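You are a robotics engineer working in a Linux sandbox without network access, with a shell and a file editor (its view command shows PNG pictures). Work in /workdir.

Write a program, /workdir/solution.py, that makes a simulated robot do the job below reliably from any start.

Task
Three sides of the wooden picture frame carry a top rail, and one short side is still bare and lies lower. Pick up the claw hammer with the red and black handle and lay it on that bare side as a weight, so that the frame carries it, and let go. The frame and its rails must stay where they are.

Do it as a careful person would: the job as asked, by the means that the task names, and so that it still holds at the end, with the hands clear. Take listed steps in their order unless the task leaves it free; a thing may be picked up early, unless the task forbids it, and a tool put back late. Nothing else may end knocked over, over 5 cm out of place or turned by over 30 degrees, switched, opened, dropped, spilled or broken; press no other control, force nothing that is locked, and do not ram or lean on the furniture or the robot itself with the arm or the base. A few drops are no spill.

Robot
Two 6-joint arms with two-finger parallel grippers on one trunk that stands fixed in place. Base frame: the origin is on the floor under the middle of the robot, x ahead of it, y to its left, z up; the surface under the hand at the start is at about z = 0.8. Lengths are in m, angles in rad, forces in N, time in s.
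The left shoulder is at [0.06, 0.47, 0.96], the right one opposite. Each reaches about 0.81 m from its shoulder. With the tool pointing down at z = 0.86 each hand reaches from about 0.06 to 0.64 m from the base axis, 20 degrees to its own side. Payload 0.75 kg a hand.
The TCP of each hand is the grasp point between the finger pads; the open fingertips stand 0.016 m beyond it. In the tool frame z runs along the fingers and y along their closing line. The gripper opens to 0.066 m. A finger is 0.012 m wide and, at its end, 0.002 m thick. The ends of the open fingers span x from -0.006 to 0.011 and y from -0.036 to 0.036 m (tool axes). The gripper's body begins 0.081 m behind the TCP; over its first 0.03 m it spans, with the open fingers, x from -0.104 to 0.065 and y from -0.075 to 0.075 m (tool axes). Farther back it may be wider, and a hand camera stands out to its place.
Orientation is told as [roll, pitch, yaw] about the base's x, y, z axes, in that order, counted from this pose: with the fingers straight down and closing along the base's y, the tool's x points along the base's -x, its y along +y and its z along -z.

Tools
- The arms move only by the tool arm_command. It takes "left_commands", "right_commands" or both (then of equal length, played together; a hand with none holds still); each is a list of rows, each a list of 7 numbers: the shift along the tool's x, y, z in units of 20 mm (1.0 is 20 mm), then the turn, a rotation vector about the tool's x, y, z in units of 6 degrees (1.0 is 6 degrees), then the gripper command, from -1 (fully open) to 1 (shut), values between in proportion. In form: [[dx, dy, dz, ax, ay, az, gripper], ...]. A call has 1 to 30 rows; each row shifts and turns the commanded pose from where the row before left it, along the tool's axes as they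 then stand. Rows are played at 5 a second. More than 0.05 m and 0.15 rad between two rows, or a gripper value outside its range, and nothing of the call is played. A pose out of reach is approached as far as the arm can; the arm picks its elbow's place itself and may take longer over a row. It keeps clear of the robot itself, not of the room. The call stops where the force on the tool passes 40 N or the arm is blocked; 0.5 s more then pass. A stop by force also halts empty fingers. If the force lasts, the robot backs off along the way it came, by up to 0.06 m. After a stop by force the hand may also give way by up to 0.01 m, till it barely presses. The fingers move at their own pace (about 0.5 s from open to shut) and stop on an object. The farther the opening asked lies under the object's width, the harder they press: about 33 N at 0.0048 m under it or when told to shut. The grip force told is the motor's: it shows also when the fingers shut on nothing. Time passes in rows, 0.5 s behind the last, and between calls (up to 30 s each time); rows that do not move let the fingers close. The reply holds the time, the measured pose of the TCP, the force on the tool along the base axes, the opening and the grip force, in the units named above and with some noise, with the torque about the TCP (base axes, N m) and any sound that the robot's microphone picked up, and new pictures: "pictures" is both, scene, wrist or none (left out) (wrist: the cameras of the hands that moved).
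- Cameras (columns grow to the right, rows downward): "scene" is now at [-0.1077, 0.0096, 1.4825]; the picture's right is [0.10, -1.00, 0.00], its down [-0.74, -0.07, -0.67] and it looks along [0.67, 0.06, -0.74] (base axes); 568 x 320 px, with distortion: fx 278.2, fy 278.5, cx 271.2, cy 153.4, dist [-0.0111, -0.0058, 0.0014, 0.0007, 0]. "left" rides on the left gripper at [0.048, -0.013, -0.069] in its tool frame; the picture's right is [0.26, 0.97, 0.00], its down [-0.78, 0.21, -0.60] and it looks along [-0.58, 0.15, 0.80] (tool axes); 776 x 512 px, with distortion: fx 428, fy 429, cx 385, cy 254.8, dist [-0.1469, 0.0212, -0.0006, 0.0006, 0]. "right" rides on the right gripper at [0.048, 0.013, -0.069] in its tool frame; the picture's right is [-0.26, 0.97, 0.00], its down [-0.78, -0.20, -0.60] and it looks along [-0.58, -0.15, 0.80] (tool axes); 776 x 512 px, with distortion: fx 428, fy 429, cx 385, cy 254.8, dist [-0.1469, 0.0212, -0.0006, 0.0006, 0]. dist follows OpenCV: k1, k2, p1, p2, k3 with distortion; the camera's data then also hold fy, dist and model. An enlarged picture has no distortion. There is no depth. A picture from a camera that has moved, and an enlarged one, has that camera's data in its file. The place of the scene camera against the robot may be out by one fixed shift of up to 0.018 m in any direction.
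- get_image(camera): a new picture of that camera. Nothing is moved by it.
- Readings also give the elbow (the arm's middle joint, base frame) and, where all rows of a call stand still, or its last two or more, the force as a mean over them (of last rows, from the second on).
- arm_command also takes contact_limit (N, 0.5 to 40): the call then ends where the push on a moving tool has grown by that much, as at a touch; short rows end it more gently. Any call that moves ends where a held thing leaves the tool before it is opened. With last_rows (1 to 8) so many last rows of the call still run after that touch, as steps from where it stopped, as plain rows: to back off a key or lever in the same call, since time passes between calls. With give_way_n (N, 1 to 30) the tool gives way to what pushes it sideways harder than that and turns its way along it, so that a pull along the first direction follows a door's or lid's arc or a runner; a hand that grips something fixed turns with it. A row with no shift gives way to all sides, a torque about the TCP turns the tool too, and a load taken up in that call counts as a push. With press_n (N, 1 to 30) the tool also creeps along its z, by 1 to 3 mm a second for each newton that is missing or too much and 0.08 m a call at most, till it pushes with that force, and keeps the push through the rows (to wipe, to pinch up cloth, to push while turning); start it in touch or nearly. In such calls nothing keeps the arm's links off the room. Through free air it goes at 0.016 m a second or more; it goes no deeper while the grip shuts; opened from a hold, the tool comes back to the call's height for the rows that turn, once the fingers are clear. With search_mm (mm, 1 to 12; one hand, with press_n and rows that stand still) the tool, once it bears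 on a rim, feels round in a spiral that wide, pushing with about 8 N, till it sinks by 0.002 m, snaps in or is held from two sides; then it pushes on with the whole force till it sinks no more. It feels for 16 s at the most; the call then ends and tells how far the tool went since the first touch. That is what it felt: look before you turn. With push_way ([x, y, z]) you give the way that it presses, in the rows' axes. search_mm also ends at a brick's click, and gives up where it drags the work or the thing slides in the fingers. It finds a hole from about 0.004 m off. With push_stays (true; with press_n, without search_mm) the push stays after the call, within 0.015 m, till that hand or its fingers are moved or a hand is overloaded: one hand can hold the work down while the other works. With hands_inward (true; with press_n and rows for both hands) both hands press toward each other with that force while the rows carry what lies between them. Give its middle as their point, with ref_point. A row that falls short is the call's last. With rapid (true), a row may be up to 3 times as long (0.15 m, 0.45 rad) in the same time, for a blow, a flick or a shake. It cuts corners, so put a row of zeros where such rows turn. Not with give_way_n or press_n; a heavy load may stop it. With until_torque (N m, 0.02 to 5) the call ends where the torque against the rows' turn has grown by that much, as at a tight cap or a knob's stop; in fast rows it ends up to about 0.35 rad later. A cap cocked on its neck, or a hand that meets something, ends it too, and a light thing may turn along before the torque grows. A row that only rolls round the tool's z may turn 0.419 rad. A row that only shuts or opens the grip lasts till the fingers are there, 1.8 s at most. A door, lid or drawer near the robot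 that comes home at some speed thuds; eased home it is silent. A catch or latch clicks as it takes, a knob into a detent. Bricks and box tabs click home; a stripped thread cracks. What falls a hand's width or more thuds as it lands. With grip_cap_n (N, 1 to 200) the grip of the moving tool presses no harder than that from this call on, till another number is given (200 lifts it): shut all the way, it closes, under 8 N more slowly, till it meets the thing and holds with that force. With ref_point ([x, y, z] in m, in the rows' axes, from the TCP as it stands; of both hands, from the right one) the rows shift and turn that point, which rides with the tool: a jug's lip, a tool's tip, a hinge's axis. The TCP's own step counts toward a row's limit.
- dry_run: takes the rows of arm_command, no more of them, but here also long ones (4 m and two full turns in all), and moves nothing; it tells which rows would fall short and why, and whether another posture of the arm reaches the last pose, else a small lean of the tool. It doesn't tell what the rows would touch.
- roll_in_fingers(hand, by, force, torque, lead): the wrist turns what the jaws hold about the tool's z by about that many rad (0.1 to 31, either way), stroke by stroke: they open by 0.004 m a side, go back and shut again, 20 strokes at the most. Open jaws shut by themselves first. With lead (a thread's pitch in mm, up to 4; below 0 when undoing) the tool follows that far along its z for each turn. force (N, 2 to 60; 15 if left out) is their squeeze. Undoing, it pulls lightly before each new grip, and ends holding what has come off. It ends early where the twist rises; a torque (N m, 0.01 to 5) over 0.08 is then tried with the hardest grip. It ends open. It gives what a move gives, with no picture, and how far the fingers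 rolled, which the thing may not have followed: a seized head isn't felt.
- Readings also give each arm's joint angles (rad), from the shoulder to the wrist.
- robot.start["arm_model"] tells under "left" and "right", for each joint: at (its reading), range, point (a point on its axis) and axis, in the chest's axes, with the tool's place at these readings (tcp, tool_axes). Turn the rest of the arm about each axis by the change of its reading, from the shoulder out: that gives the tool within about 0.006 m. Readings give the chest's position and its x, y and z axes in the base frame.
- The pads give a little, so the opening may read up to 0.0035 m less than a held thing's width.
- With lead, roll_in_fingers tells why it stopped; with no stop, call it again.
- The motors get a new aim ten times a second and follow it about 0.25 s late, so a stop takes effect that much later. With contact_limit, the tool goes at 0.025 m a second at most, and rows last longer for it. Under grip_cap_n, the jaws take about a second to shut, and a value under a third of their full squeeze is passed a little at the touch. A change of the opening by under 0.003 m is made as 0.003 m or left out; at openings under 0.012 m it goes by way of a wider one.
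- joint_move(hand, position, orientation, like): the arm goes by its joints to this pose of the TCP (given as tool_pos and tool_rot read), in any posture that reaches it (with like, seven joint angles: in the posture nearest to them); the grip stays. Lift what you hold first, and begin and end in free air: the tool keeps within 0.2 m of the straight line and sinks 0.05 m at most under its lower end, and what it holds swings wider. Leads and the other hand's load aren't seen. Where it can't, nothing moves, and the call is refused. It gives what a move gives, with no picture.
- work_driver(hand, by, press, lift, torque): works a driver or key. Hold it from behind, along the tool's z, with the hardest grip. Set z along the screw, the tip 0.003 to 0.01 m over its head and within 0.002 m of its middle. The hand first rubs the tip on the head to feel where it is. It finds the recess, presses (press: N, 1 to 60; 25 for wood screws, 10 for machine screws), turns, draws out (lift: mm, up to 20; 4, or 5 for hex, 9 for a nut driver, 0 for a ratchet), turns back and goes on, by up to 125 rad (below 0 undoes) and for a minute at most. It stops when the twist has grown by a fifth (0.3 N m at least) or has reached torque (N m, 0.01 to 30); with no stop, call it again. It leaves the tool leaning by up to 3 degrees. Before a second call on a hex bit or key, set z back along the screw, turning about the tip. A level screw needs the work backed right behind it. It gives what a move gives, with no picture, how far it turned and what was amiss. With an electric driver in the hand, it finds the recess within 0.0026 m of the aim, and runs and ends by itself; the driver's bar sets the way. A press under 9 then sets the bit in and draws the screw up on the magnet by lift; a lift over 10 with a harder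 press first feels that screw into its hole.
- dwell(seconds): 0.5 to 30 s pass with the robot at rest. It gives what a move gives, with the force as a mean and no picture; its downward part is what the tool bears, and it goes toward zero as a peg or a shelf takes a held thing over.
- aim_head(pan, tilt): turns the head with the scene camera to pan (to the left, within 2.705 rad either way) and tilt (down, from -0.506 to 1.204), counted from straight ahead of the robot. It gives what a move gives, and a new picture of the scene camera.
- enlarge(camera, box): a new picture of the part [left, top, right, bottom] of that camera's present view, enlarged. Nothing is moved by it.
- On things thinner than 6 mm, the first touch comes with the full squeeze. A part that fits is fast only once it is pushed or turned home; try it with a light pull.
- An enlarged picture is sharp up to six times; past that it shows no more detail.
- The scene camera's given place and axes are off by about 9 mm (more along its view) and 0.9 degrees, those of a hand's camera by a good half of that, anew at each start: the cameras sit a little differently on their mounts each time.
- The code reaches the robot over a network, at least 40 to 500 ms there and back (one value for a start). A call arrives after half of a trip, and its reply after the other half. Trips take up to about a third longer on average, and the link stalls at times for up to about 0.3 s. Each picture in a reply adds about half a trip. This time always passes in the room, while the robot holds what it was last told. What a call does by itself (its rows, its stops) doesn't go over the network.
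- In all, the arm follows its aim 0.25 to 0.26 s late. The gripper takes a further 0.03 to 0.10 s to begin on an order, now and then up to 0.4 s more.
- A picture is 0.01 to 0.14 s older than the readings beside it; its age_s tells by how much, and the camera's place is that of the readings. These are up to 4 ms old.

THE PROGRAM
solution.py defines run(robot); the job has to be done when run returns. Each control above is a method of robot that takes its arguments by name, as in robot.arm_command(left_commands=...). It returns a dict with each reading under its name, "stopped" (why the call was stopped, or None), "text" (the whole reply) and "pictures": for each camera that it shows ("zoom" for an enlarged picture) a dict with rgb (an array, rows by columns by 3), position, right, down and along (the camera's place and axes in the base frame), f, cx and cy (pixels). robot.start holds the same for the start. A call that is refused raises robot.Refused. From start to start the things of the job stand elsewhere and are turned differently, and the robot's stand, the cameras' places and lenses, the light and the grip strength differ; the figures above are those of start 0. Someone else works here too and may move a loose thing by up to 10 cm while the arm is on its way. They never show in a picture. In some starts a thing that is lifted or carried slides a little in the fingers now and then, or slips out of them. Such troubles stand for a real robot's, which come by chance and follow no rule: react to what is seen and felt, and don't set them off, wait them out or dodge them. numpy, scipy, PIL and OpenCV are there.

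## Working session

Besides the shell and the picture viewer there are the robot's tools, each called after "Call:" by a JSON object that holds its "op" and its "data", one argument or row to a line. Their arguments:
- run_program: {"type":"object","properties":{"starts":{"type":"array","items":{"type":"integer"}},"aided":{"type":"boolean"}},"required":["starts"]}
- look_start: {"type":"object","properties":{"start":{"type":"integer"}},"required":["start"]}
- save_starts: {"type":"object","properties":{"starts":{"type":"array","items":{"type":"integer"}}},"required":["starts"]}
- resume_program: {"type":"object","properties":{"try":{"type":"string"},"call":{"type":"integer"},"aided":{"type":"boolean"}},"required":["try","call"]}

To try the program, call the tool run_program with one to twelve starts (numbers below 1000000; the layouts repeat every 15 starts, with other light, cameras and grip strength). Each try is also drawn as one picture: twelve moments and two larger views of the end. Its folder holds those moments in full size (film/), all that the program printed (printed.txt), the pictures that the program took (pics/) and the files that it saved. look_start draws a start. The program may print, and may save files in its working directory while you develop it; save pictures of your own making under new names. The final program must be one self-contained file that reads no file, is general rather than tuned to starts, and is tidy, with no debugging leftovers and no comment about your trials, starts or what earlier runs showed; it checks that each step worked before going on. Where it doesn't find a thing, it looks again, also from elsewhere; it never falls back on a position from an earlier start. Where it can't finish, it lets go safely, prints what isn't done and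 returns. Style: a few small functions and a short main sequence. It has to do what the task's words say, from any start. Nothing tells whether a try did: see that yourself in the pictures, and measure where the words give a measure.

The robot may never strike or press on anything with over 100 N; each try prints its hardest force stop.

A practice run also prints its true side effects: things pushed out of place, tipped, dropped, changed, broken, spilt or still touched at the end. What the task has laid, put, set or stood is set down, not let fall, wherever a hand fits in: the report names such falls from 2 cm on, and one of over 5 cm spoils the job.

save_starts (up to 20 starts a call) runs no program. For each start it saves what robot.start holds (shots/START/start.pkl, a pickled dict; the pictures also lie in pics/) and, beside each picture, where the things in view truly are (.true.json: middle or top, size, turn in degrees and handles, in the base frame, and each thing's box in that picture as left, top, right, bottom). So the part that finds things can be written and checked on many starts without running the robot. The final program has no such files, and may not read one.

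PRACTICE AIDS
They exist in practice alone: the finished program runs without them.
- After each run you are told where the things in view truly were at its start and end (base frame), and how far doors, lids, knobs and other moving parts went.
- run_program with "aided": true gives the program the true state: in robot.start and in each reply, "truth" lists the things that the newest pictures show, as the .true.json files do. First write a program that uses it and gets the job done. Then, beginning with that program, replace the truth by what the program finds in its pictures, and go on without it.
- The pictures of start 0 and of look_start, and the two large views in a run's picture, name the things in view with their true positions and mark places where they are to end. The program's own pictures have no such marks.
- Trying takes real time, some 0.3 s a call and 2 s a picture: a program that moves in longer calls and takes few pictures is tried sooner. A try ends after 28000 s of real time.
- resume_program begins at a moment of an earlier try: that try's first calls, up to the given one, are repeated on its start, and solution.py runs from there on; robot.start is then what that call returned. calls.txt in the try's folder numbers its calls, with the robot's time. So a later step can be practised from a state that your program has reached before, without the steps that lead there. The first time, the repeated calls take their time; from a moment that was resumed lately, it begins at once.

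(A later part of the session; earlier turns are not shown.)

View /workdir/tmp/a.png

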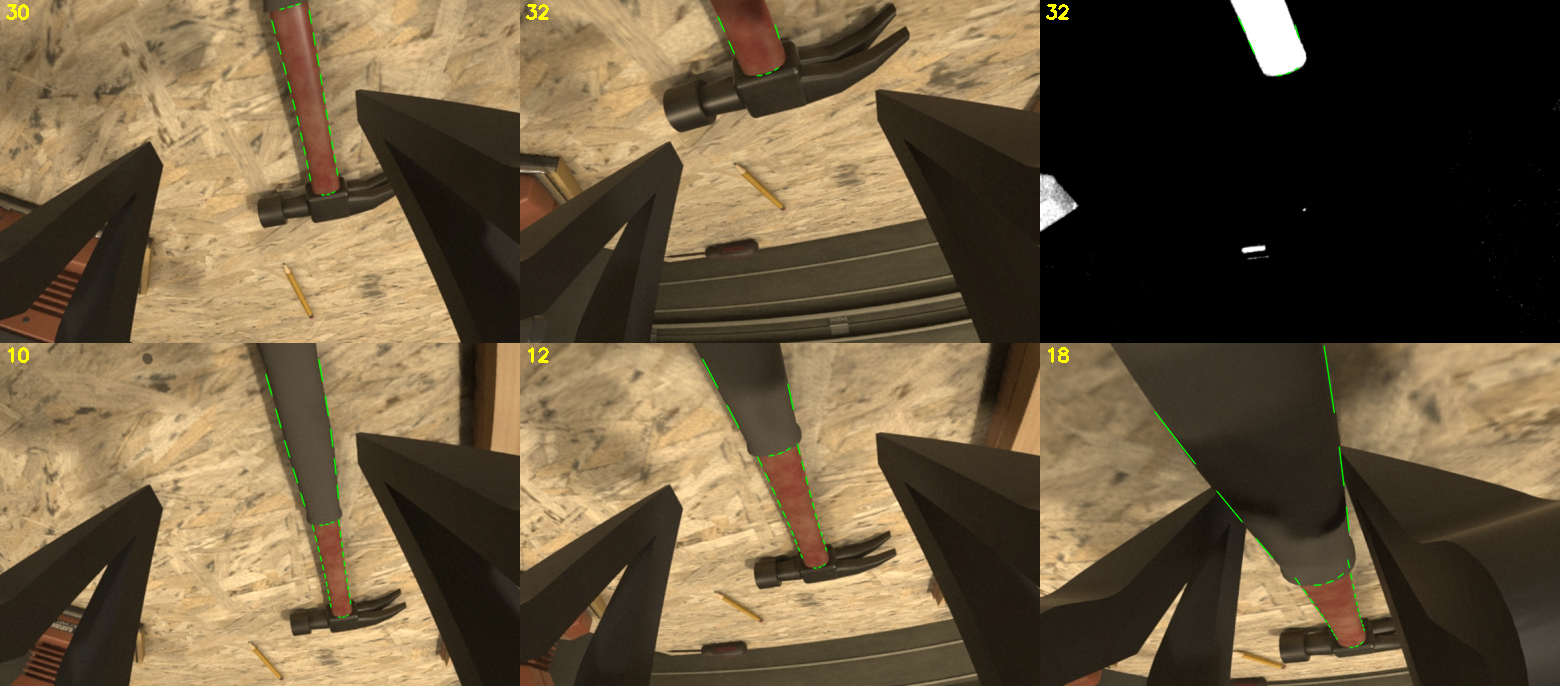

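```bash
cd /workdir; wc -l p1_vision.py p2_world.py p3_arm.py p4_job.py dev.py; cat p1_vision.py
```

```text
  267 p1_vision.py
  156 p2_world.py
  100 p3_arm.py
  202 p4_job.py
   87 dev.py
  812 total
"""Lay the claw hammer on the bare short side of the picture frame.

Poses are 4 x 4 matrices in the base frame.
Hammer axes: origin on the shaft at the balance point, x toward the head, z up.
Frame axes: origin in the middle of the bare side's outer top edge, x across the frame, z up.
"""
import itertools
from collections import namedtuple

import cv2
import numpy as np
from scipy.optimize import least_squares
from scipy.spatial.transform import Rotation

BENCH_Z = 0.8
UP = np.array([0.0, 0.0, 1.0])

PLANK = 0.013
FRAME_LENGTH, FRAME_WIDTH, SIDE_WIDTH, RAIL_WIDTH = 0.582, 0.452, 0.107, 0.072

BUTT, COLLAR, NECK, CROWN = -0.258, -0.107, 0.038, 0.068
AXIS_HEIGHT, HEAD_SPAN = 0.013, 0.069
# Cross-sections along the handle: x, half width, half thickness.
SHAFT = np.array([[COLLAR, 0.0113, 0.0088], [-0.03, 0.0103, 0.0080], [NECK, 0.0115, 0.0088]])
GRIP = np.array([[BUTT, 0.0170, 0.0128], [-0.175, 0.0162, 0.0122], [COLLAR, 0.0132, 0.0105]])
CHEEK = np.array([NECK, 0.020, 0.0135])
MIDDLE = np.array([(BUTT + CROWN) / 2, 0, 0])
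EXTREMES = np.array([[BUTT, -0.017, 0], [BUTT, 0.017, 0], [NECK, HEAD_SPAN, 0], [CROWN, 0.03, 0], [CROWN, 0, 0],
                     [CROWN, -0.03, 0], [CROWN, -HEAD_SPAN, 0]])
FOOTPRINT = np.array([[x, y, 0] for x in np.linspace(BUTT, CROWN, 23) for y in np.linspace(-0.06, 0.06, 9)
                      if x > 0.02 or abs(y) < 0.035])
FRAME_CORNERS = np.array([[x, y * FRAME_WIDTH / 2, 0] for x in (0, FRAME_LENGTH) for y in (-1, 1)])

OPEN, SHUT = -1.0, 1.0
DOWN = np.diag([-1.0, 1.0, -1.0])
HAND, FULL_STRETCH, FULL_OPENING, BODY_FRONT = 0.2, 0.606, 0.066, 0.2
# The wrist's distance from the shoulder up to which an arm can raise the hammer, and can still hold it out.
LIFT_REACH, HOLD_REACH = 0.47, 0.565
LEANS = (0.1, 0.3, 0.49)
HAND_POINTS = np.array(list(itertools.product((-0.05, 0, 0.05), np.linspace(-0.08, 0.08, 9), np.linspace(-0.2, -0.06, 6))))
SHAFT_WIDTHS = (0.012, 0.038)
TOUCH_FORCE = 8.0
CARRY_Z = BENCH_Z + 0.068
HEAD_POSES = ((0.0, 0.9), (-0.35, 0.9), (0.35, 0.9), (0.0, 0.7))

# How far a fit may stray from its guess: shifts in m, then turns in rad.
FIXED = 1e-6
FLAT_SLACK = (0.02, 0.02, FIXED, FIXED, FIXED, 0.1)
HAND_SLACK = (0.02, 0.02, 0.008, FIXED, 0.04, 0.1)
HELD_SLACK = (0.02, 0.002, 0.003, FIXED, 0.1, 0.02)


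# ---------------------------------------------------------------- geometry

def pose(position, rotation=np.eye(3)):
    matrix = np.eye(4)
    matrix[:3, :3], matrix[:3, 3] = rotation, position
    return matrix


def flat_pose(position, yaw):
    return pose(position, Rotation.from_euler("z", yaw).as_matrix())


def yaw_of(matrix):
    return np.arctan2(matrix[1, 0], matrix[0, 0])


def wrap(angle):
    return (angle + np.pi) % (2 * np.pi) - np.pi


def apply(matrix, points):
    return np.asarray(points) @ matrix[:3, :3].T + matrix[:3, 3]


def nudged(matrix, change):
    """The pose after a shift and a turn (six numbers) in its own axes."""
    return matrix @ pose(change[:3], Rotation.from_rotvec(change[3:]).as_matrix())


def lifted(matrix, height):
    return pose(UP * height) @ matrix


def aligned(matrix, other):
    """The pose with its height and slope kept, at the other's spot and heading."""
    return flat_pose([*other[:2, 3], matrix[2, 3]], yaw_of(other) - yaw_of(matrix)) @ pose([0, 0, 0], matrix[:3, :3])


def gap(a, b):
    return np.linalg.norm(a[:3, 3] - b[:3, 3])


# ---------------------------------------------------------------- pictures

class View:
    """A picture with its camera, and colour maps that are relative to the bench's colour."""

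    def __init__(self, picture, correction=np.eye(4)):
        axes = np.stack([picture[key] for key in ("right", "down", "along")], axis=1)
        self.camera = correction @ pose(picture["position"], axes)
        self.focal = np.array([picture["f"], picture.get("fy", picture["f"])])
        self.centre = np.array([picture["cx"], picture["cy"]])
        self.lens = picture.get("dist", np.zeros(5))
        rgb = np.log(cv2.GaussianBlur(np.asarray(picture["rgb"], np.float32), (0, 0), 0.7) + 8)
        self.size = np.array(rgb.shape[1::-1])
        bright = rgb[..., 1] >= np.percentile(rgb[..., 1], 65)
        red, pine, wood = np.moveaxis(rgb @ np.transpose([[1, -1.6, 0.6], [1, -1, 0], [2, 0, -1.5]]), -1, 0)
        maps = {"red": (red - np.percentile(red[bright], 35) - 0.09) / 0.2,
                "pine": (pine - np.percentile(pine[bright], 35)) / 0.1,
                "dark": (np.median(wood[bright]) - wood - 0.2) / 0.45}
        self.maps = {name: np.clip(values, 0, 1).astype(np.float32) for name, values in maps.items()}
        self.maps["light"] = rgb[..., 1]

    def project(self, points):
        """Pixels of points; those behind the camera or far outside the lens land off the picture."""
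        local = apply(np.linalg.inv(self.camera), points)
        ray = np.clip(local[..., :2] / np.maximum(local[..., 2:], 1e-6), -2, 2)
        square = (ray ** 2).sum(-1, keepdims=True)
        k1, k2, p1, p2, k3 = self.lens
        bent = ray * (1 + square * (k1 + square * (k2 + square * k3)))
        bent += 2 * ray * (ray @ [p2, p1])[..., None] + square * [p2, p1]
        return self.centre + self.focal * np.where(square < 2.5, bent, ray)

    def shows(self, pixels):
        return np.all((pixels >= 0) & (pixels <= self.size - 1), axis=-1)

    def sample(self, name, pixels, outside=None):
        grid = pixels.reshape(len(pixels), -1, 2).astype(np.float32)
        values = cv2.remap(self.maps[name], grid, None, cv2.INTER_LINEAR, borderMode=cv2.BORDER_REPLICATE)
        values = values.reshape(pixels.shape[:-1])
        return values if outside is None else np.where(self.shows(pixels), values, outside)

    def at(self, name, points, outside=0.5):
        return self.sample(name, self.project(points), outside)


def plane_grid(xs, ys, z, step):
    x, y = np.meshgrid(np.arange(xs[0], xs[1] + 1e-9, step), np.arange(ys[0], ys[1] + 1e-9, step), indexing="ij")
    return np.stack([x, y, np.full_like(x, z)], axis=-1)


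def best_match(view, pattern, radius, grid, yaws):
    """Slide and turn a flat pattern over the picture as it lies on a grid: the best pose and its score."""
    step = grid[1, 0, 0] - grid[0, 0, 0]
    half = step * round(radius / step)
    cells = plane_grid((-half, half), (-half, half), 0, step)
    layers = {name: view.at(name, grid).astype(np.float32) - 0.5 for name in view.maps}
    best = (-np.inf, None)
    for yaw in yaws:
        x, y, _ = np.moveaxis(apply(flat_pose([0, 0, 0], -yaw), cells), -1, 0)
        kernels = {}
        for name, weight, region in pattern(x, y):
            kernels[name] = kernels.get(name, 0) + weight * region / region.sum()
        score = sum(cv2.filter2D(layers[name], -1, kernel.astype(np.float32), borderType=cv2.BORDER_CONSTANT)
                    for name, kernel in kernels.items())
        cell = np.unravel_index(score.argmax(), score.shape)
        if score[cell] > best[0]:
            best = (score[cell], flat_pose(grid[cell], yaw))
    return best[1], best[0]


def find_edges(view, start, end, outward, names, reach):
    """Search across each piece of outline for its edge: pixel, normal, pixels per metre, and if it is there."""
    middle = (start + end) / 2
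    a, b = view.project(start), view.project(end)
    normal = (b - a)[:, ::-1] * [1, -1]
    normal /= np.linalg.norm(normal, axis=1, keepdims=True) + 1e-9
    normal *= np.sign((normal * (view.project(middle + 1e-3 * outward) - view.project(middle))).sum(1))[:, None]
    scale = view.focal[0] / np.linalg.norm(middle - view.camera[:3, 3], axis=1)
    pitch = np.maximum(reach * scale, 3.0) / 15
    along = np.stack([view.project(start + t * (end - start)) for t in np.linspace(0.05, 0.95, 9)], axis=1)
    pixels = along[:, :, None] + (np.arange(-21, 22)[:, None] * (pitch[:, None] * normal)[:, None])[:, None]
    profile = np.zeros((len(a), 43))
    for name in set(names):
        profile[names == name] = view.sample(name, pixels[names == name]).mean(1)
    drop = sum(profile[:, 6 - k:37 - k] - profile[:, 6 + k:37 + k] for k in range(1, 7)) / 6
    peak = (drop * (1 - 0.25 * np.linspace(-1, 1, 31) ** 2)).argmax(1)
    rows = np.arange(len(a))
    near = np.clip(drop - 0.7 * drop[rows, peak][:, None], 0, None) * (abs(np.arange(31) - peak[:, None]) < 6)
    shift = near @ np.arange(-15, 16) / (near.sum(1) + 1e-9) * pitch
    found = view.project(middle) + shift[:, None] * normal
    return found, normal, scale, view.shows(a) & view.shows(b) & view.shows(found) & (drop[rows, peak] > 0.2)


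def fit_outline(view, outline, guess, slack, reaches):
    """Fit a thing's outline to the picture: its pose, and the parts of the outline that lie on an edge.

    slack tells how far the pose may plausibly be from the guess, along and about each of its axes.
    """
    change = np.zeros(6)
    for reach in reaches:
        now = nudged(guess, change * slack)
        pieces = outline(apply(np.linalg.inv(now), view.camera[:3, 3]))
        parts, names, start, end, outward = (np.array(column) for column in zip(*pieces))
        found, normal, scale, seen = find_edges(
            view, apply(now, start), apply(now, end), outward @ now[:3, :3].T, names, reach)
        tolerance = np.maximum(0.5, scale * max(0.0004, reach / 8))

        def misses(trial):
            pixels = view.project(apply(nudged(guess, trial * slack), (start + end) / 2))
            return ((pixels - found) * normal).sum(1) / tolerance

        change = least_squares(lambda trial: np.r_[np.arcsinh(misses(trial)[seen]), trial], change, max_nfev=30).x
    return nudged(guess, change * slack), list(parts[seen & (abs(misses(change)) < 2.5)])


# ---------------------------------------------------------------- the hammer's and the frame's looks

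def band(values, low, high):
    return (values >= low) & (values < high)


def hammer_pattern(x, y):
    shaft, grip, head = band(x, COLLAR, NECK), band(x, BUTT, COLLAR), band(x, NECK, CROWN)
    core, flanks = abs(y) < 0.009, band(abs(y), 0.026, 0.04)
    return [("red", 1.0, shaft & core), ("red", -0.6, shaft & flanks), ("red", -0.2, grip & core),
            ("red", -0.2, head & core), ("dark", 0.4, grip & core), ("dark", -0.4, grip & flanks),
            ("dark", 0.2, head & (abs(y) < 0.05)), ("dark", -0.2, shaft & flanks)]


def rim_point(section, eye, turn):
    """A point round a cross-section, counted from the side that faces the eye."""
    angle = np.arctan2(eye[2] / section[2], eye[1] / section[1]) + turn
    return np.array([section[0], section[1] * np.cos(angle), section[2] * np.sin(angle)])


def hammer_outline(eye):
    """Pieces (part, map, start, end, outward) of the handle's outline as seen from a point."""
    pieces = []
    for part, name, shape, count in (("shaft", "red", SHAFT, 10), ("grip", "dark", GRIP, 6)):
        xs = np.linspace(shape[0, 0] + 0.006, shape[-1, 0] - 0.006, count + 1)
        sections = np.stack([xs, np.interp(xs, shape[:, 0], shape[:, 1]), np.interp(xs, shape[:, 0], shape[:, 2])], 1)
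        for side in (-1, 1):
            line = [rim_point(s, eye, side * np.arccos(min(1, 1 / np.hypot(*(eye[1:] / s[1:]))))) for s in sections]
            pieces += [(part, name, a, b, a * [0, 1, 1]) for a, b in zip(line, line[1:])]
    for part, name, section, turn, outward in (
            ("collar", "red", SHAFT[0] if eye[0] > COLLAR else GRIP[-1], 0, -1),
            ("neck", "red", SHAFT[-1] if eye[0] < NECK else CHEEK, 0, 1),
            ("butt", "dark", GRIP[0], 0 if eye[0] > BUTT else np.pi, -1)):
        line = [rim_point(section, eye, turn + t * 0.007 / section[1]) for t in (-1, -0.33, 0.33, 1)]
        pieces += [(part, name, a, b, np.array([outward, 0, 0])) for a, b in zip(line, line[1:])]
    return pieces


def frame_pattern(x, y):
    """The frame about its middle."""
    depth = np.minimum(FRAME_LENGTH / 2 - abs(x), FRAME_WIDTH / 2 - abs(y))
    return [("pine", 1.0, band(depth, 0, SIDE_WIDTH)), ("pine", -0.5, band(depth, -0.03, -0.005)),
            ("pine", -0.5, band(depth, SIDE_WIDTH + 0.005, SIDE_WIDTH + 0.04))]


def frame_outline(eye):
    """Pieces of the bare side's outer edge and of the frame's opening as seen from a point."""
    outer, inner, far = FRAME_WIDTH / 2, FRAME_WIDTH / 2 - SIDE_WIDTH, FRAME_LENGTH - SIDE_WIDTH
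    edges = [("front", (0, -outer), (0, outer), (-1, 0)),
             ("near", (SIDE_WIDTH, -inner), (SIDE_WIDTH, inner), (1, 0)),
             ("far", (far, -inner), (far, inner), (-1, 0)),
             ("left", (SIDE_WIDTH, inner), (far, inner), (0, -1)),
             ("right", (SIDE_WIDTH, -inner), (far, -inner), (0, 1))]
    pieces = []
    for part, a, b, outward in edges:
        z = -PLANK if (eye[:2] - a) @ outward > 0 else 0
        line = np.linspace([*a, z], [*b, z], 21)[1::2]
        pieces += [(part, "pine", p, q, np.array([*outward, 0])) for p, q in zip(line, line[1:])]
    return pieces
```

```bash
cd /workdir; cat p2_world.py
```

```text
# ---------------------------------------------------------------- where things lie

def ground(frame, points):
    """The height of bench, frame or rail under points."""
    across, along, _ = apply(np.linalg.inv(frame), points).T
    depth = np.minimum(FRAME_WIDTH / 2 - abs(along), np.minimum(across, FRAME_LENGTH - across))
    return BENCH_Z + PLANK * band(depth, 0, SIDE_WIDTH) + PLANK * (band(depth, 0, RAIL_WIDTH) & (depth < across))


def at_rest(hammer, frame):
    """The hammer's pose with the height and slope at which it rests on what lies under it."""
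    level = flat_pose(hammer[:3, 3], yaw_of(hammer))
    xs = np.linspace(BUTT + 0.005, CROWN - 0.005, 64)
    zs = ground(frame, apply(level, np.outer(xs, [1, 0, 0])))
    zs += np.where(band(xs, COLLAR, NECK), SHAFT[1, 2], AXIS_HEIGHT)
    back, front = (pair.ravel() for pair in np.meshgrid(np.flatnonzero(xs < 0), np.flatnonzero(xs > 0)))
    slopes = (zs[front] - zs[back]) / (xs[front] - xs[back])
    heights = zs[back] - slopes * xs[back]
    level[2, 3] = heights.max()
    return nudged(level, [0, 0, 0, 0, -slopes[heights.argmax()], 0])


def lies_well(hammer, frame, margin):
    """Whether the hammer is on the bare side, with at least this margin to the rails."""
    local = np.linalg.inv(frame) @ hammer
    across, along, _ = apply(local, EXTREMES).T
    side = FRAME_WIDTH / 2 - abs(along)
    clear = np.maximum(side - RAIL_WIDTH, (side - across) / np.sqrt(2)).min()
    head, middle = apply(local, [[NECK, 0, 0], MIDDLE])[:, 0]
    return clear > margin and 0.025 < head < SIDE_WIDTH - 0.025 and 0.012 + margin < middle < RAIL_WIDTH


def places_between_rails():
    """The two ways to lie on the bare side, in frame axes: aslant, as the mitres leave most room at its outer edge."""
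    return [flat_pose([0.064, side * (FRAME_WIDTH / 2 - RAIL_WIDTH - 0.015), AXIS_HEIGHT], side * np.radians(78))
            @ pose([-CROWN, 0, 0]) for side in (1, -1)]


def places_halfway():
    """Where one arm can leave the hammer for the other: on the bare side, with handle or head on the end of a rail."""
    return [flat_pose([across, side * (FRAME_WIDTH / 2 - RAIL_WIDTH - 0.028), PLANK + height], side * np.radians(yaw))
            for side in (1, -1) for across, height, yaw in ((0.05, SHAFT[1, 2], -84), (0.068, AXIS_HEIGHT, 87))]


# ---------------------------------------------------------------- finding things

class Mishap(Exception):
    """A step didn't work; the job goes on from a fresh look."""


def fit_hammer(view, guess, slack, reaches, least=6):
    """The hammer's pose, if an end and at least so many pieces of the handle's sides lie on edges; else None."""
    fitted, parts = fit_outline(view, hammer_outline, guess, np.array(slack), reaches)
    sides = parts.count("shaft") + parts.count("grip")
    return fitted if least <= sides < len(parts) else None


def search_hammer(view, around, radius, yaws):
    """The best match for the hammer within a square about a point, or None."""
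    x, y, z = around
    grid = plane_grid((x - radius - 0.3, x + radius + 0.3), (y - radius - 0.3, y + radius + 0.3), z, 0.005)
    hammer, score = best_match(view, hammer_pattern, 0.27, grid, yaws)
    return hammer if score > 0.6 else None


def fit_frame(view, guess, slack):
    fitted, parts = fit_outline(view, frame_outline, guess, np.array(slack), (0.035, 0.018, 0.008, 0.005))
    return fitted if len(parts) >= 20 and len(set(parts)) >= 3 else None


def search_frame(view, yaws):
    grid = plane_grid((0.1, 1.0), (-0.8, 0.8), BENCH_Z + PLANK, 0.008)
    middle, score = best_match(view, frame_pattern, 0.41, grid, yaws)
    return middle @ pose([-FRAME_LENGTH / 2, 0, 0]) if score > 0.2 else None


def streakiness(view, frame):
    """How much the brightness changes across a short side: a rail's edge shows as a dark line."""
    light = view.at("light", apply(frame, plane_grid((0.015, 0.09), (-0.1, 0.1), 0, 0.002)))
    return np.ptp(np.median(light, axis=1))


class Head:
    """The scene camera, and where it last saw the frame and the hammer."""

    def __init__(self, robot):
        self.robot, self.correction = robot, np.eye(4)
        self.view = self.frame = self.hammer = None

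    def zoom(self, points):
        pixels = self.view.project(points)
        box = np.clip([pixels.min(0) - 20, pixels.max(0) + 20], [[0, 0], [40, 40]], [self.view.size - 40, self.view.size])
        reply = self.robot.enlarge(camera="scene", box=[int(edge) for edge in box.ravel()])
        return View(reply["pictures"]["zoom"], self.correction)

    def correct(self, change):
        self.correction, self.view.camera = change @ self.correction, change @ self.view.camera
        self.frame, self.hammer = change @ self.frame, None if self.hammer is None else change @ self.hammer

    def find_frame(self):
        """Find the frame. The first sight tells its bare side, and levels the camera by it."""
        first = self.frame is None
        yaws = np.radians(np.arange(-90, 90, 3)) if first else yaw_of(self.frame) + np.radians(np.arange(-30, 31, 3))
        frame = search_frame(self.view, yaws)
        if frame is None:
            return False
        close = self.zoom(apply(frame, FRAME_CORNERS))
        frame = fit_frame(close, frame, [0.02] * 5 + [0.05] if first else [0.02, 0.02, FIXED, FIXED, FIXED, 0.05])
        if frame is None:
            return False
        self.frame = frame
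        if first:
            self.frame = min(frame, frame @ flat_pose([FRAME_LENGTH, 0, 0], np.pi), key=lambda end: streakiness(close, end))
            eye = close.camera[:3, 3]
            self.correct(pose(eye, Rotation.align_vectors([UP], [frame[:3, 2]])[0].as_matrix()) @ pose(-eye))
            self.correct(pose(UP * (BENCH_Z + PLANK - self.frame[2, 3])))
        return True

    def find_hammer(self):
        hammer = search_hammer(self.view, [0.4, 0, BENCH_Z + AXIS_HEIGHT], 0.45, np.radians(np.arange(0, 360, 4)))
        close = None if hammer is None else self.zoom(apply(hammer, EXTREMES))
        for reaches in ((0.02, 0.01), (0.01, 0.005), (0.005, 0.004)):
            if hammer is None:
                return False
            hammer = fit_hammer(close, at_rest(hammer, self.frame), FLAT_SLACK, reaches, 14)
        self.hammer = hammer
        return hammer is not None

    def survey(self):
        for pan, tilt in HEAD_POSES:
            self.view = View(self.robot.aim_head(pan=pan, tilt=tilt)["pictures"]["scene"], self.correction)
            if self.find_frame() and self.find_hammer():
                return
        raise Mishap("the frame or the hammer isn't in sight")

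    def follow_frame(self):
        """Look whether the frame is still where it was; what the arm hides is taken to be."""
        self.view = View(self.robot.get_image(camera="scene")["pictures"]["scene"], self.correction)
        before = self.frame
        if self.find_frame() and gap(self.frame, before) < 0.008:
            self.frame = before

    def track(self, guess):
        """The hammer in a hand, at the height and slope of the guess; None where the arm hides it."""
        close = self.zoom(apply(guess, EXTREMES))
        return fit_hammer(close, guess, FLAT_SLACK, (0.025, 0.012, 0.006, 0.004), 12)

    def clutter(self, points):
        """The share of points that have some other thing than the hammer on the bench under them."""
        below = points * [1, 1, 0] + UP * BENCH_Z
        x, y, _ = apply(np.linalg.inv(self.hammer), below).T
        own = band(x, BUTT - 0.02, CROWN + 0.02) & (abs(y) < np.where(x > 0, HEAD_SPAN + 0.02, 0.04))
        taken = np.maximum(self.view.at("dark", below), self.view.at("red", below)) > 0.7
        return np.mean(taken & ~own & (below[:, 0] > BODY_FRONT))
```

```bash
cd /workdir; cat p3_arm.py
```

```text
# ---------------------------------------------------------------- arms

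class Arm:
    """One arm. Moves start from the measured pose, so each one also makes up for the soft joints' lag."""

    def __init__(self, robot, side):
        self.robot, self.side, self.grip, self.lift_reach = robot, side, OPEN, LIFT_REACH
        self.shoulder = np.add(robot.start["chest position"], robot.start["arm_model"][side]["point"][1])
        self.read(robot.start)

    def read(self, reply):
        turn = Rotation.from_euler("xyz", reply[self.side + "_tool_rot"]).as_matrix()
        self.tool = pose(reply[self.side + "_tool_pos"], turn @ DOWN)
        self.width = reply[self.side + "_width"]

    def holds(self):
        return self.grip == SHUT and self.width > SHAFT_WIDTHS[0]

    def view(self):
        return View(self.robot.get_image(camera=self.side)["pictures"][self.side])

    def wrist(self, tool):
        """The wrist from the shoulder, the arm's azimuth, and the hand's twist against it."""
        wrist = apply(tool, [0, 0, -HAND]) - self.shoulder
        azimuth = np.arctan2(wrist[1], wrist[0])
        return wrist, azimuth, wrap(yaw_of(tool) + np.pi - azimuth)

    def strain(self, tool):
        """The arm's stretch in a pose, with a surcharge where its wrist is near a limit or straight."""
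        wrist, azimuth, twist = self.wrist(tool)
        stretch = np.linalg.norm(wrist)
        slope = np.arcsin(wrist[2] / stretch) - np.arccos(min(1, stretch / FULL_STRETCH))
        forearm = [np.cos(slope) * np.cos(azimuth), np.cos(slope) * np.sin(azimuth), np.sin(slope)]
        bend = np.arccos(np.clip(tool[:3, 2] @ forearm, -1, 1))
        return max(stretch, 0.44) + max(0, abs(twist) - 2.7) + max(0, 0.4 - bend) + max(0, 0.18 - stretch)

    def overload(self, tools):
        """How far a loaded path goes past the arm's reach, which is shorter where it lifts or draws in."""
        strains = [self.strain(tool) for tool in tools]
        hoisting = [strains[0], *(a - 0.015 for a, b in zip(strains[1:], strains[2:]) if b < a - 0.003)]
        return max(max(hoisting) - self.lift_reach, max(strains) - HOLD_REACH)

    def path(self, start, goal, stride, pivot=np.zeros(3)):
        """Poses up to the goal: a point of the tool goes straight, and the hand turns the way the wrist can."""
        turn = sum(self.wrist(goal)[1:]) - sum(self.wrist(start)[1:])
        rest = Rotation.from_matrix((np.linalg.inv(flat_pose([0, 0, 0], turn) @ start) @ goal)[:3, :3]).as_rotvec()
        a, b = apply(start, pivot), apply(goal, pivot)
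        count = 1 + int(max(np.linalg.norm(b - a), 0.25 * (abs(turn) + np.linalg.norm(rest))) / stride)
        return [flat_pose(a + t * (b - a), t * turn) @ nudged(pose([0, 0, 0], start[:3, :3]), [0, 0, 0, *t * rest])
                @ pose(-pivot) for t in np.arange(1, count + 1) / count]

    def play(self, steps, **options):
        """Play relative steps, and tell why they were stopped, if they were."""
        rows = [[*map(float, step[:3, 3] / 0.02),
                 *map(float, Rotation.from_matrix(step[:3, :3]).as_rotvec() / np.radians(6)), self.grip] for step in steps]
        for first in range(0, len(rows), 30):
            reply = self.robot.arm_command(**{self.side + "_commands": rows[first:first + 30]}, **options)
            self.read(reply)
            if reply["stopped"]:
                return reply["stopped"]
        return None

    def steps(self, goal, stride):
        poses = [self.tool, *self.path(self.tool, goal, stride)]
        return [np.linalg.inv(a) @ b for a, b in zip(poses, poses[1:])]

    def move(self, goal, stride=0.012):
        stopped = self.play(self.steps(goal, stride) + [np.eye(4)])
        if self.grip == SHUT and not self.holds():
            raise Mishap("the hammer slipped out of the fingers")
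        if stopped:
            raise Mishap(f"the {self.side} arm was {stopped}")

    def reach(self, goal, tolerance, stride=0.012):
        for _ in range(6):
            self.move(goal, stride)
            if gap(self.tool, goal) < tolerance:
                break

    def take_weight(self, angle):
        """Raise the shoulder alone: it lags most, and a straight lift would first drag the load inward."""
        axis = np.cross(self.wrist(self.tool)[0], UP)
        turn = Rotation.from_rotvec(angle * axis / np.linalg.norm(axis)).as_matrix()
        self.move(pose(self.shoulder, turn) @ pose(-self.shoulder) @ self.tool, 0.008)

    def touch_down(self, depth):
        """Sink until the hand or its load bears on something, and tell whether it did."""
        return self.play(self.steps(lifted(self.tool, -depth), 0.003), contact_limit=TOUCH_FORCE) is not None

    def set_grip(self, value):
        """Work the fingers over a few rows, so that they neither knock nor flick what lies between them."""
        self.grip = value
        self.play([np.eye(4)] * 4)

    def park(self):
        goal = pose(self.shoulder * [1, 1.17, 1] + [0.22, 0, 0.16], DOWN)
        if gap(self.tool, goal) > 0.05:
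            self.move(goal, 0.03)
```

```bash
cd /workdir; cat p4_job.py; cat dev.py; cat tr.sh; cat show.py
```

```text
# ---------------------------------------------------------------- planning

# grasp is the tool in hammer axes, place the hammer in frame axes; a move is within reach if its overload is below 0.
Move = namedtuple("Move", "cost overload action arm grasp place")


def grasp_pose(facing, lean, along=0.0):
    """The tool in hammer axes: pads astride the handle, leaning toward the head (facing 1) or the butt (-1)."""
    turn = Rotation.from_euler("yz", [np.pi - lean, 0 if facing > 0 else np.pi])
    return pose([along, 0, 0], turn.as_matrix()) @ pose([0, 0, -0.002])


def carry_path(arm, hammer, place, grasp):
    """The hammer's poses on its way to above a place: level, turning about its middle, clear of the robot."""
    start, goal = (flat_pose([*end[:2, 3], CARRY_Z], yaw_of(end)) @ grasp for end in (hammer, place))
    hold = np.linalg.inv(grasp)
    path = [tool @ hold for tool in (start, *arm.path(start, goal, 0.045, apply(hold, MIDDLE)))]
    return [pose([max(0, BODY_FRONT - apply(step, EXTREMES)[:, 0].min()), 0, 0]) @ step for step in path]


def carries(arms, head, places):
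    """The ways to lift the hammer at its balance point and take it to one of the places."""
    for arm, facing, lean, place in itertools.product(arms, (1, -1), LEANS, places):
        grasp = grasp_pose(facing, lean)
        path = [head.hammer, *carry_path(arm, head.hammer, head.frame @ place, grasp)]
        overload = arm.overload([step @ grasp for step in path])
        crowding = head.clutter(apply(head.hammer @ grasp, HAND_POINTS))
        yield Move(overload + 0.3 * crowding + 0.0003 * len(path) + 0.005 * abs(lean - 0.3),
                   overload, carry, arm, grasp, place)


def hindrance(head, change):
    """How much is in the way if the hammer is slid and turned over the bench: other things, the frame, the robot."""
    swept = np.vstack([apply(nudged(head.hammer, part * change), FOOTPRINT) for part in (0.4, 0.8, 1.15)])
    nearest = apply(nudged(head.hammer, change), EXTREMES)[:, 0].min()
    return 3 * head.clutter(swept) + np.mean(ground(head.frame, swept) > BENCH_Z) + 3 * max(0, BODY_FRONT + 0.015 - nearest)


def drags(arms, head, places):
    """The ways to slide the hammer by its handle to a spot from where it can be carried to one of the places."""
    grasps = [grasp_pose(facing, lean) for facing in (1, -1) for lean in LEANS]
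    onward = [(arm, grasp, min(arm.strain(head.frame @ place @ grasp) for place in places) - HOLD_REACH)
              for arm in arms for grasp in grasps]
    for length, heading, turn in itertools.product((0.03, 0.07, 0.1, 0.13), np.radians(range(0, 360, 20)), (0, -0.7, 0.7)):
        change = np.array([length * np.cos(heading), length * np.sin(heading), 0, 0, 0, turn])
        spot = nudged(head.hammer, change)
        overload = min(max(arm.strain(spot @ grasp) - arm.lift_reach, far) for arm, grasp, far in onward)
        cost = 0.015 + 0.4 * overload + hindrance(head, change) + 0.02 * length + 0.005 * abs(turn)
        for arm, facing, along in itertools.product(arms, (1, -1), (0,) if turn else (0, -0.07, -0.14, -0.2)):
            grasp = grasp_pose(facing, LEANS[1], along)
            stretch = max(0.48, arm.strain(head.hammer @ grasp), arm.strain(spot @ grasp)) - 0.48
            yield Move(cost + 0.3 * stretch + abs(along * change[1]), overload, drag, arm, grasp,
                       np.linalg.inv(head.frame) @ spot)


def plan(arms, head):
    """The next move: onto the bare side if an arm reaches that far, else halfway, else to a handier spot."""
    goals = places_between_rails()
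    halfway = [place for place in places_halfway() if gap(head.frame @ place, head.hammer) > 0.03]
    moves = []
    for places in (goals, halfway):
        moves.append(min(carries(arms, head, places), key=lambda move: (move.overload > 0, move.cost)))
        if moves[-1].overload <= 0:
            return moves[-1]
    return min(*moves, *drags(arms, head, goals + halfway), key=lambda move: move.cost)


# ---------------------------------------------------------------- handling

class Load:
    """The hammer in a hand, which that hand's camera watches for sliding."""

    def __init__(self, arm, seen, resting):
        self.arm = arm
        self.sight = self.look(np.linalg.inv(arm.tool) @ seen, HAND_SLACK)
        self.hold = np.linalg.inv(arm.tool) @ aligned(resting, arm.tool @ self.sight)

    def look(self, guess, slack):
        hammer = fit_hammer(self.arm.view(), self.arm.tool @ guess, slack, (0.012, 0.006, 0.003, 0.002))
        return guess if hammer is None else np.linalg.inv(self.arm.tool) @ hammer

    def watch(self):
        sight = self.look(self.sight, HELD_SLACK)
        self.hold, self.sight = self.hold @ np.linalg.inv(self.sight) @ sight, sight

    def hammer(self):
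        return self.arm.tool @ self.hold

    def locate(self, head):
        """Let the scene camera, which also sees the frame, tell where the hammer is, unless the arm hides it."""
        seen = head.track(self.hammer())
        if seen is not None:
            self.hold = np.linalg.inv(self.arm.tool) @ seen

    def move(self, hammer, tolerance=np.inf):
        return self.arm.reach(hammer @ np.linalg.inv(self.hold), tolerance)


def anchor(arm, head):
    """Take out the scene camera's offset against the arms, by a look at the frame with a hand's camera."""
    arm.reach(head.frame @ pose([0, 0, 0.24], DOWN), 0.02, 0.03)
    view = arm.view()
    frame = search_frame(view, yaw_of(head.frame) + np.radians(np.arange(-10, 11, 2)))
    frame = None if frame is None else fit_frame(view, frame, [0.03] * 3 + [0.1] * 3)
    if frame is not None:
        eye = view.camera[:3, 3]
        head.correct(pose((eye - apply(head.frame @ np.linalg.inv(frame), eye)) * [1, 1, 0]))


def sight_hammer(arm, expected):
    """The hammer as the hand's camera sees it; it must be about where it is expected."""
    view = arm.view()
    hammer = search_hammer(view, expected[:3, 3], 0.05, yaw_of(expected) + np.radians(np.arange(-20, 21, 2)))
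    if hammer is not None:
        hammer = fit_hammer(view, aligned(expected, hammer), HAND_SLACK, (0.02, 0.01, 0.005, 0.003))
    return check_unmoved(hammer, expected, 0.04)


def check_unmoved(hammer, expected, limit):
    if hammer is None or gap(hammer, expected) > limit or abs(wrap(yaw_of(hammer) - yaw_of(expected))) > 0.2:
        raise Mishap("the hammer isn't where it was seen")
    return hammer


def take_hold(arm, head, grasp):
    facing = np.sign(grasp[0, 2])
    lookout = head.hammer @ pose([-0.085 * facing, 0, 0.125]) @ grasp_pose(facing, 0.05, grasp[0, 3])
    arm.reach(lookout, 0.02, 0.03)
    hammer = sight_hammer(arm, head.hammer)
    arm.reach(lifted(hammer @ grasp, 0.065), 0.01)
    hammer = check_unmoved(fit_hammer(arm.view(), hammer, HAND_SLACK, (0.02, 0.01, 0.005, 0.003)), hammer, 0.025)
    for height in (0.048, 0.037, 0.027):
        arm.move(lifted(hammer @ grasp, height), 0.006)
    arm.touch_down(arm.tool[2, 3] - (hammer @ grasp)[2, 3] + 0.002)
    if gap(arm.tool, hammer @ grasp) > 0.016:
        raise Mishap("the fingers didn't come down astride the handle")
    arm.set_grip(SHUT)
    if not SHAFT_WIDTHS[0] < arm.width < SHAFT_WIDTHS[1]:
        raise Mishap("the fingers didn't close on the handle")
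    return Load(arm, nudged(hammer, [0, (np.linalg.inv(hammer) @ arm.tool)[1, 3], 0, 0, 0, 0]), head.hammer)


def drag(load, head, place):
    load.arm.take_weight(0.03)
    load.arm.reach(aligned(head.hammer, head.frame @ place) @ np.linalg.inv(head.hammer) @ load.arm.tool, 0.015, 0.008)


def carry(load, head, place):
    arm = load.arm
    path = carry_path(arm, load.hammer(), head.frame @ place, np.linalg.inv(load.hold))
    arm.take_weight(0.06)
    for number, step in enumerate(path):
        if number % 2:
            load.watch()
        load.move(step, np.inf if number else 0.008)
    head.follow_frame()
    for height in (0.036, 0.028, 0.022, 0.018):
        load.watch()
        load.locate(head)
        load.move(lifted(head.frame @ place, height))


def let_go(arm):
    """Lower what the hand holds until it rests, release it, and take the hand straight up."""
    if arm.holds():
        arm.touch_down(arm.tool[2, 3] - BENCH_Z + 0.02)
    if arm.holds():
        arm.set_grip(max(OPEN, 1 - 2 * (arm.width + 0.028) / FULL_OPENING))
    arm.play(arm.steps(lifted(arm.tool, max(0, BENCH_Z + 0.15 - arm.tool[2, 3])), 0.01))
    arm.set_grip(OPEN)


def shift_hammer(move, head):
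    try:
        move.action(take_hold(move.arm, head, move.grasp), head, move.place)
    finally:
        let_go(move.arm)


def run(robot):
    arms, head = [Arm(robot, side) for side in ("left", "right")], Head(robot)
    anchored = False
    for moves_left in range(14, -1, -1):
        try:
            for arm in arms:
                arm.park()
            head.survey()
            if lies_well(head.hammer, head.frame, 0.003):
                print("Done: the hammer lies on the frame's bare side.")
                return
            if not anchored:
                arm = min(arms, key=lambda arm: np.linalg.norm(arm.shoulder - head.frame[:3, 3]))
                anchor(arm, head)
                arm.park()
                anchored = True
            if moves_left:
                shift_hammer(plan(arms, head), head)
        except (Mishap, robot.Refused) as mishap:
            print(f"Looking again: {mishap}.")
    print("Not done: the hammer doesn't lie on the frame's bare side.")


# ================================================================ development only
import pickle, time
np.set_printoptions(precision=1, suppress=True, linewidth=220)
LOG = []
import builtins
LINES = []
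def print(*a):
    LINES.append(' '.join(str(x) for x in a))
TRUTH = {}

def _true_hammer():
    t = TRUTH.get('claw hammer')
    if not t: return None
    return flat_pose(t['centre'], np.radians(t['yaw'])) @ pose([0.095, -0.0035, 0])

def _true_frame():
    t = TRUTH.get('frame front side')
    return t and flat_pose(t['top'], np.radians(t['yaw'] + 90)) @ pose([-0.040, 0, 0])

def _fmt(T):
    if T is None: return 'None'
    return '(%.0f %.0f %.0f y%.1f p%.1f)' % (*(T[:3, 3] * 1000), np.degrees(yaw_of(T)), np.degrees(np.arcsin(T[2, 0])))

def _th():
    t = TRUTH.get('claw hammer')
    return 'TRUE %s tilt %s z%s' % (_fmt(_true_hammer()), t['tilt'], t['foot_top_z']) if t else ''

class Spy:
    def __init__(self, robot):
        self._r = robot; self.start = robot.start; self.Refused = robot.Refused; self.n = 0; self.last = robot.start
        self.note(robot.start)
    def note(self, reply):
        for t in reply.get('truth') or []: TRUTH[t['name']] = t
    def __getattr__(self, name):
        def call(**k):
            r = getattr(self._r, name)(**k); self.n += 1; self.note(r)
            if r.get('pictures'):
                for c, p in r['pictures'].items():
                    LOG.append(dict(n=self.n, cam=c, pic=p, truth=dict(TRUTH), tool={s: (self.last[s + '_tool_pos'], self.last[s + '_tool_rot']) for s in ('left', 'right')}))
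            if 'left_tool_pos' in r: self.last = r
            if name == 'arm_command':
                s = 'left' if 'left_commands' in k else 'right'
                print('   #%d t%.0f %s %dr %s p' % (self.n, r['time'], s[0], len(k[s + '_commands']), 'CL' if 'contact_limit' in k else ''), np.array(r[s + '_tool_pos']) * 1000, 'F', np.array(r[s + '_contact_force']), 'w%.1f g%.0f' % (r[s + '_width'] * 1000, r[s + '_grip_force']), _th(), ('STOP ' + r['stopped']) if r['stopped'] else '',
                      [l for l in r['text'].split('\n') if 'sound' in l.lower() or 'heard' in l.lower()] or '')
            return r
        return call

def _wrap(owner, name, show):
    f = getattr(owner, name) if owner else globals()[name]
    def g(*a, **k):
        out = f(*a, **k); print(name, show(out, *a)); return out
    if owner: setattr(owner, name, g)
    else: globals()[name] = g

def _fo(out, view, outline, guess, slack, reaches):
    parts = [str(p) for p in out[1]]
    if LOG: LOG[-1].setdefault('fits', []).append((outline.__name__, view.camera, guess, out[0]))
    return '%s %s -> %s %s' % (outline.__name__[:5], _fmt(guess), _fmt(out[0]), {p: parts.count(p) for p in dict.fromkeys(parts)})
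_wrap(None, 'fit_outline', _fo)
_wrap(None, 'best_match', lambda out, *a: '%s %.2f' % (_fmt(out[0]), out[1]))
_wrap(None, 'anchor', lambda out, arm, head: 'frame %s true %s' % (_fmt(head.frame), _fmt(_true_frame())))
_wrap(Head, 'survey', lambda out, h: 'frame %s true %s hammer %s %s' % (_fmt(h.frame), _fmt(_true_frame()), _fmt(h.hammer), _th()))
_wrap(None, 'plan', lambda m, arms, head: '%s %s facing %d lean %.2f along %.2f to %s strain %.3f %.3f over %.3f' % (m.action.__name__, m.arm.side, np.sign(m.grasp[0, 2]), np.arccos(-m.grasp[2, 2]), m.grasp[0, 3], _fmt(head.frame @ m.place), m.arm.strain(head.hammer @ m.grasp), m.arm.strain(head.frame @ m.place @ m.grasp), m.overload))
_wrap(Head, 'follow_frame', lambda out, h: _fmt(h.frame))
_wrap(Load, 'watch', lambda out, l: 'hammer %s sight %s %s' % (_fmt(l.hammer()), np.r_[l.sight[:3, 3] * 1000, np.degrees(np.arcsin(l.sight[2, 0]))], _th()))
_wrap(Load, 'locate', lambda out, l, *a: '%s hammer %s %s' % (out, _fmt(l.hammer()), _th()))
_move = Arm.move
def _m(self, goal, stride=0.012):
    _move(self, goal, stride)
    print('      err', (self.tool - goal)[:3, 3] * 1000, np.degrees(Rotation.from_matrix(self.tool[:3, :3] @ goal[:3, :3].T).as_rotvec()), 'D %.3f' % np.linalg.norm(self.wrist(self.tool)[0]))
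Arm.move = _m
_run = run
def run(robot):
    try:
        _run(Spy(robot))
    finally:
        builtins.print('\n'.join(l for l in LINES if l.startswith(('Looking','Done','Not done','plan'))))
        pickle.dump(LOG, open('log.pkl', 'wb'))
        H, F = _true_hammer(), _true_frame()
        if H is not None and F is not None:
            local = np.linalg.inv(F) @ H
            a, b, _ = apply(local, EXTREMES).T; side = FRAME_WIDTH / 2 - abs(b)
            print('FINAL', _fmt(local), 'clear', np.maximum(side - RAIL_WIDTH, (side - a) / np.sqrt(2)) * 1000, _th())
            builtins.print(LINES[-1])
        open('trace.txt', 'w').write('\n'.join(LINES) + '\n')
#!/bin/bash
# compact trace: tr.sh RUN [from-regex] [n]
f=$(ls -d runs/$1*)/trace.txt
awk -v p="${2:-.}" '$0 ~ p {f=1} f' $f | grep -v -E "^best_match|^fit_outline" | sed -E 's/ +/ /g; s/\[ /[/g; s/stopped in row ([0-9]+).*(passed its limit|changed by|held thing|blocked)[^[]*/r\1 \2/; s/ p0.0\) tilt/) t/; s/TRUE //; s/ g[0-9]+//' | awk '/^ err/{printf " |%s", $0; next} {printf "\n%s", $0}' | cut -c1-200 | head -${3:-80}
import sys,pickle,glob
exec(open('core.py').read())
def load(run): return pickle.load(open(glob.glob(f'runs/{run}*')[0]+'/log.pkl','rb')) if '_start' not in run else pickle.load(open(f'runs/{run}/log.pkl','rb'))
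def render(e,w=620,mapname=None,gain=1.4,fits=None):
    p=e['pic']; k=w/p['rgb'].shape[1]; v=View(p)
    src=np.clip(p['rgb'][:,:,::-1]*gain,0,255).astype(np.uint8) if not mapname else cv2.cvtColor((np.clip(v.maps[mapname],0,1)*255).astype(np.uint8),cv2.COLOR_GRAY2BGR)
    im=cv2.resize(src,None,fx=k,fy=k,interpolation=cv2.INTER_AREA if k<1 else cv2.INTER_CUBIC)
    for name,cam,guess,T in (fits or e.get('fits',[]))[-1:]:
        v.camera=cam
        for part,n,a,b,o in globals()[name](apply(np.linalg.inv(T),cam[:3,3])):
            u=(v.project(apply(T,[a,a+0.6*(b-a)]))+0.5)*k-0.5
            if v.shows(u/k).all(): cv2.line(im,tuple((u[0]*16).astype(int)),tuple((u[1]*16).astype(int)),(0,255,0),1,cv2.LINE_AA,4)
    cv2.putText(im,str(e['n']),(5,18),0,0.6,(0,255,255),2)
    out=np.zeros((int(w*0.66),w,3),np.uint8); h=min(len(im),len(out)); out[:h,:im.shape[1]]=im[:h,:w]; return out
def sheet(ims,cols=3,name='tmp/a.png'):
    while len(ims)%cols: ims.append(ims[0]*0)
    cv2.imwrite(name,np.vstack([np.hstack(ims[i:i+cols]) for i in range(0,len(ims),cols)]))
if __name__=='__main__':
    L=load(sys.argv[1]); ims=[]
    for a in sys.argv[2:]:
        n,_,m=a.partition(':')
        ims+=[render(e,520,m or None) for e in L if e['n']==int(n)]
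    sheet(ims)
```

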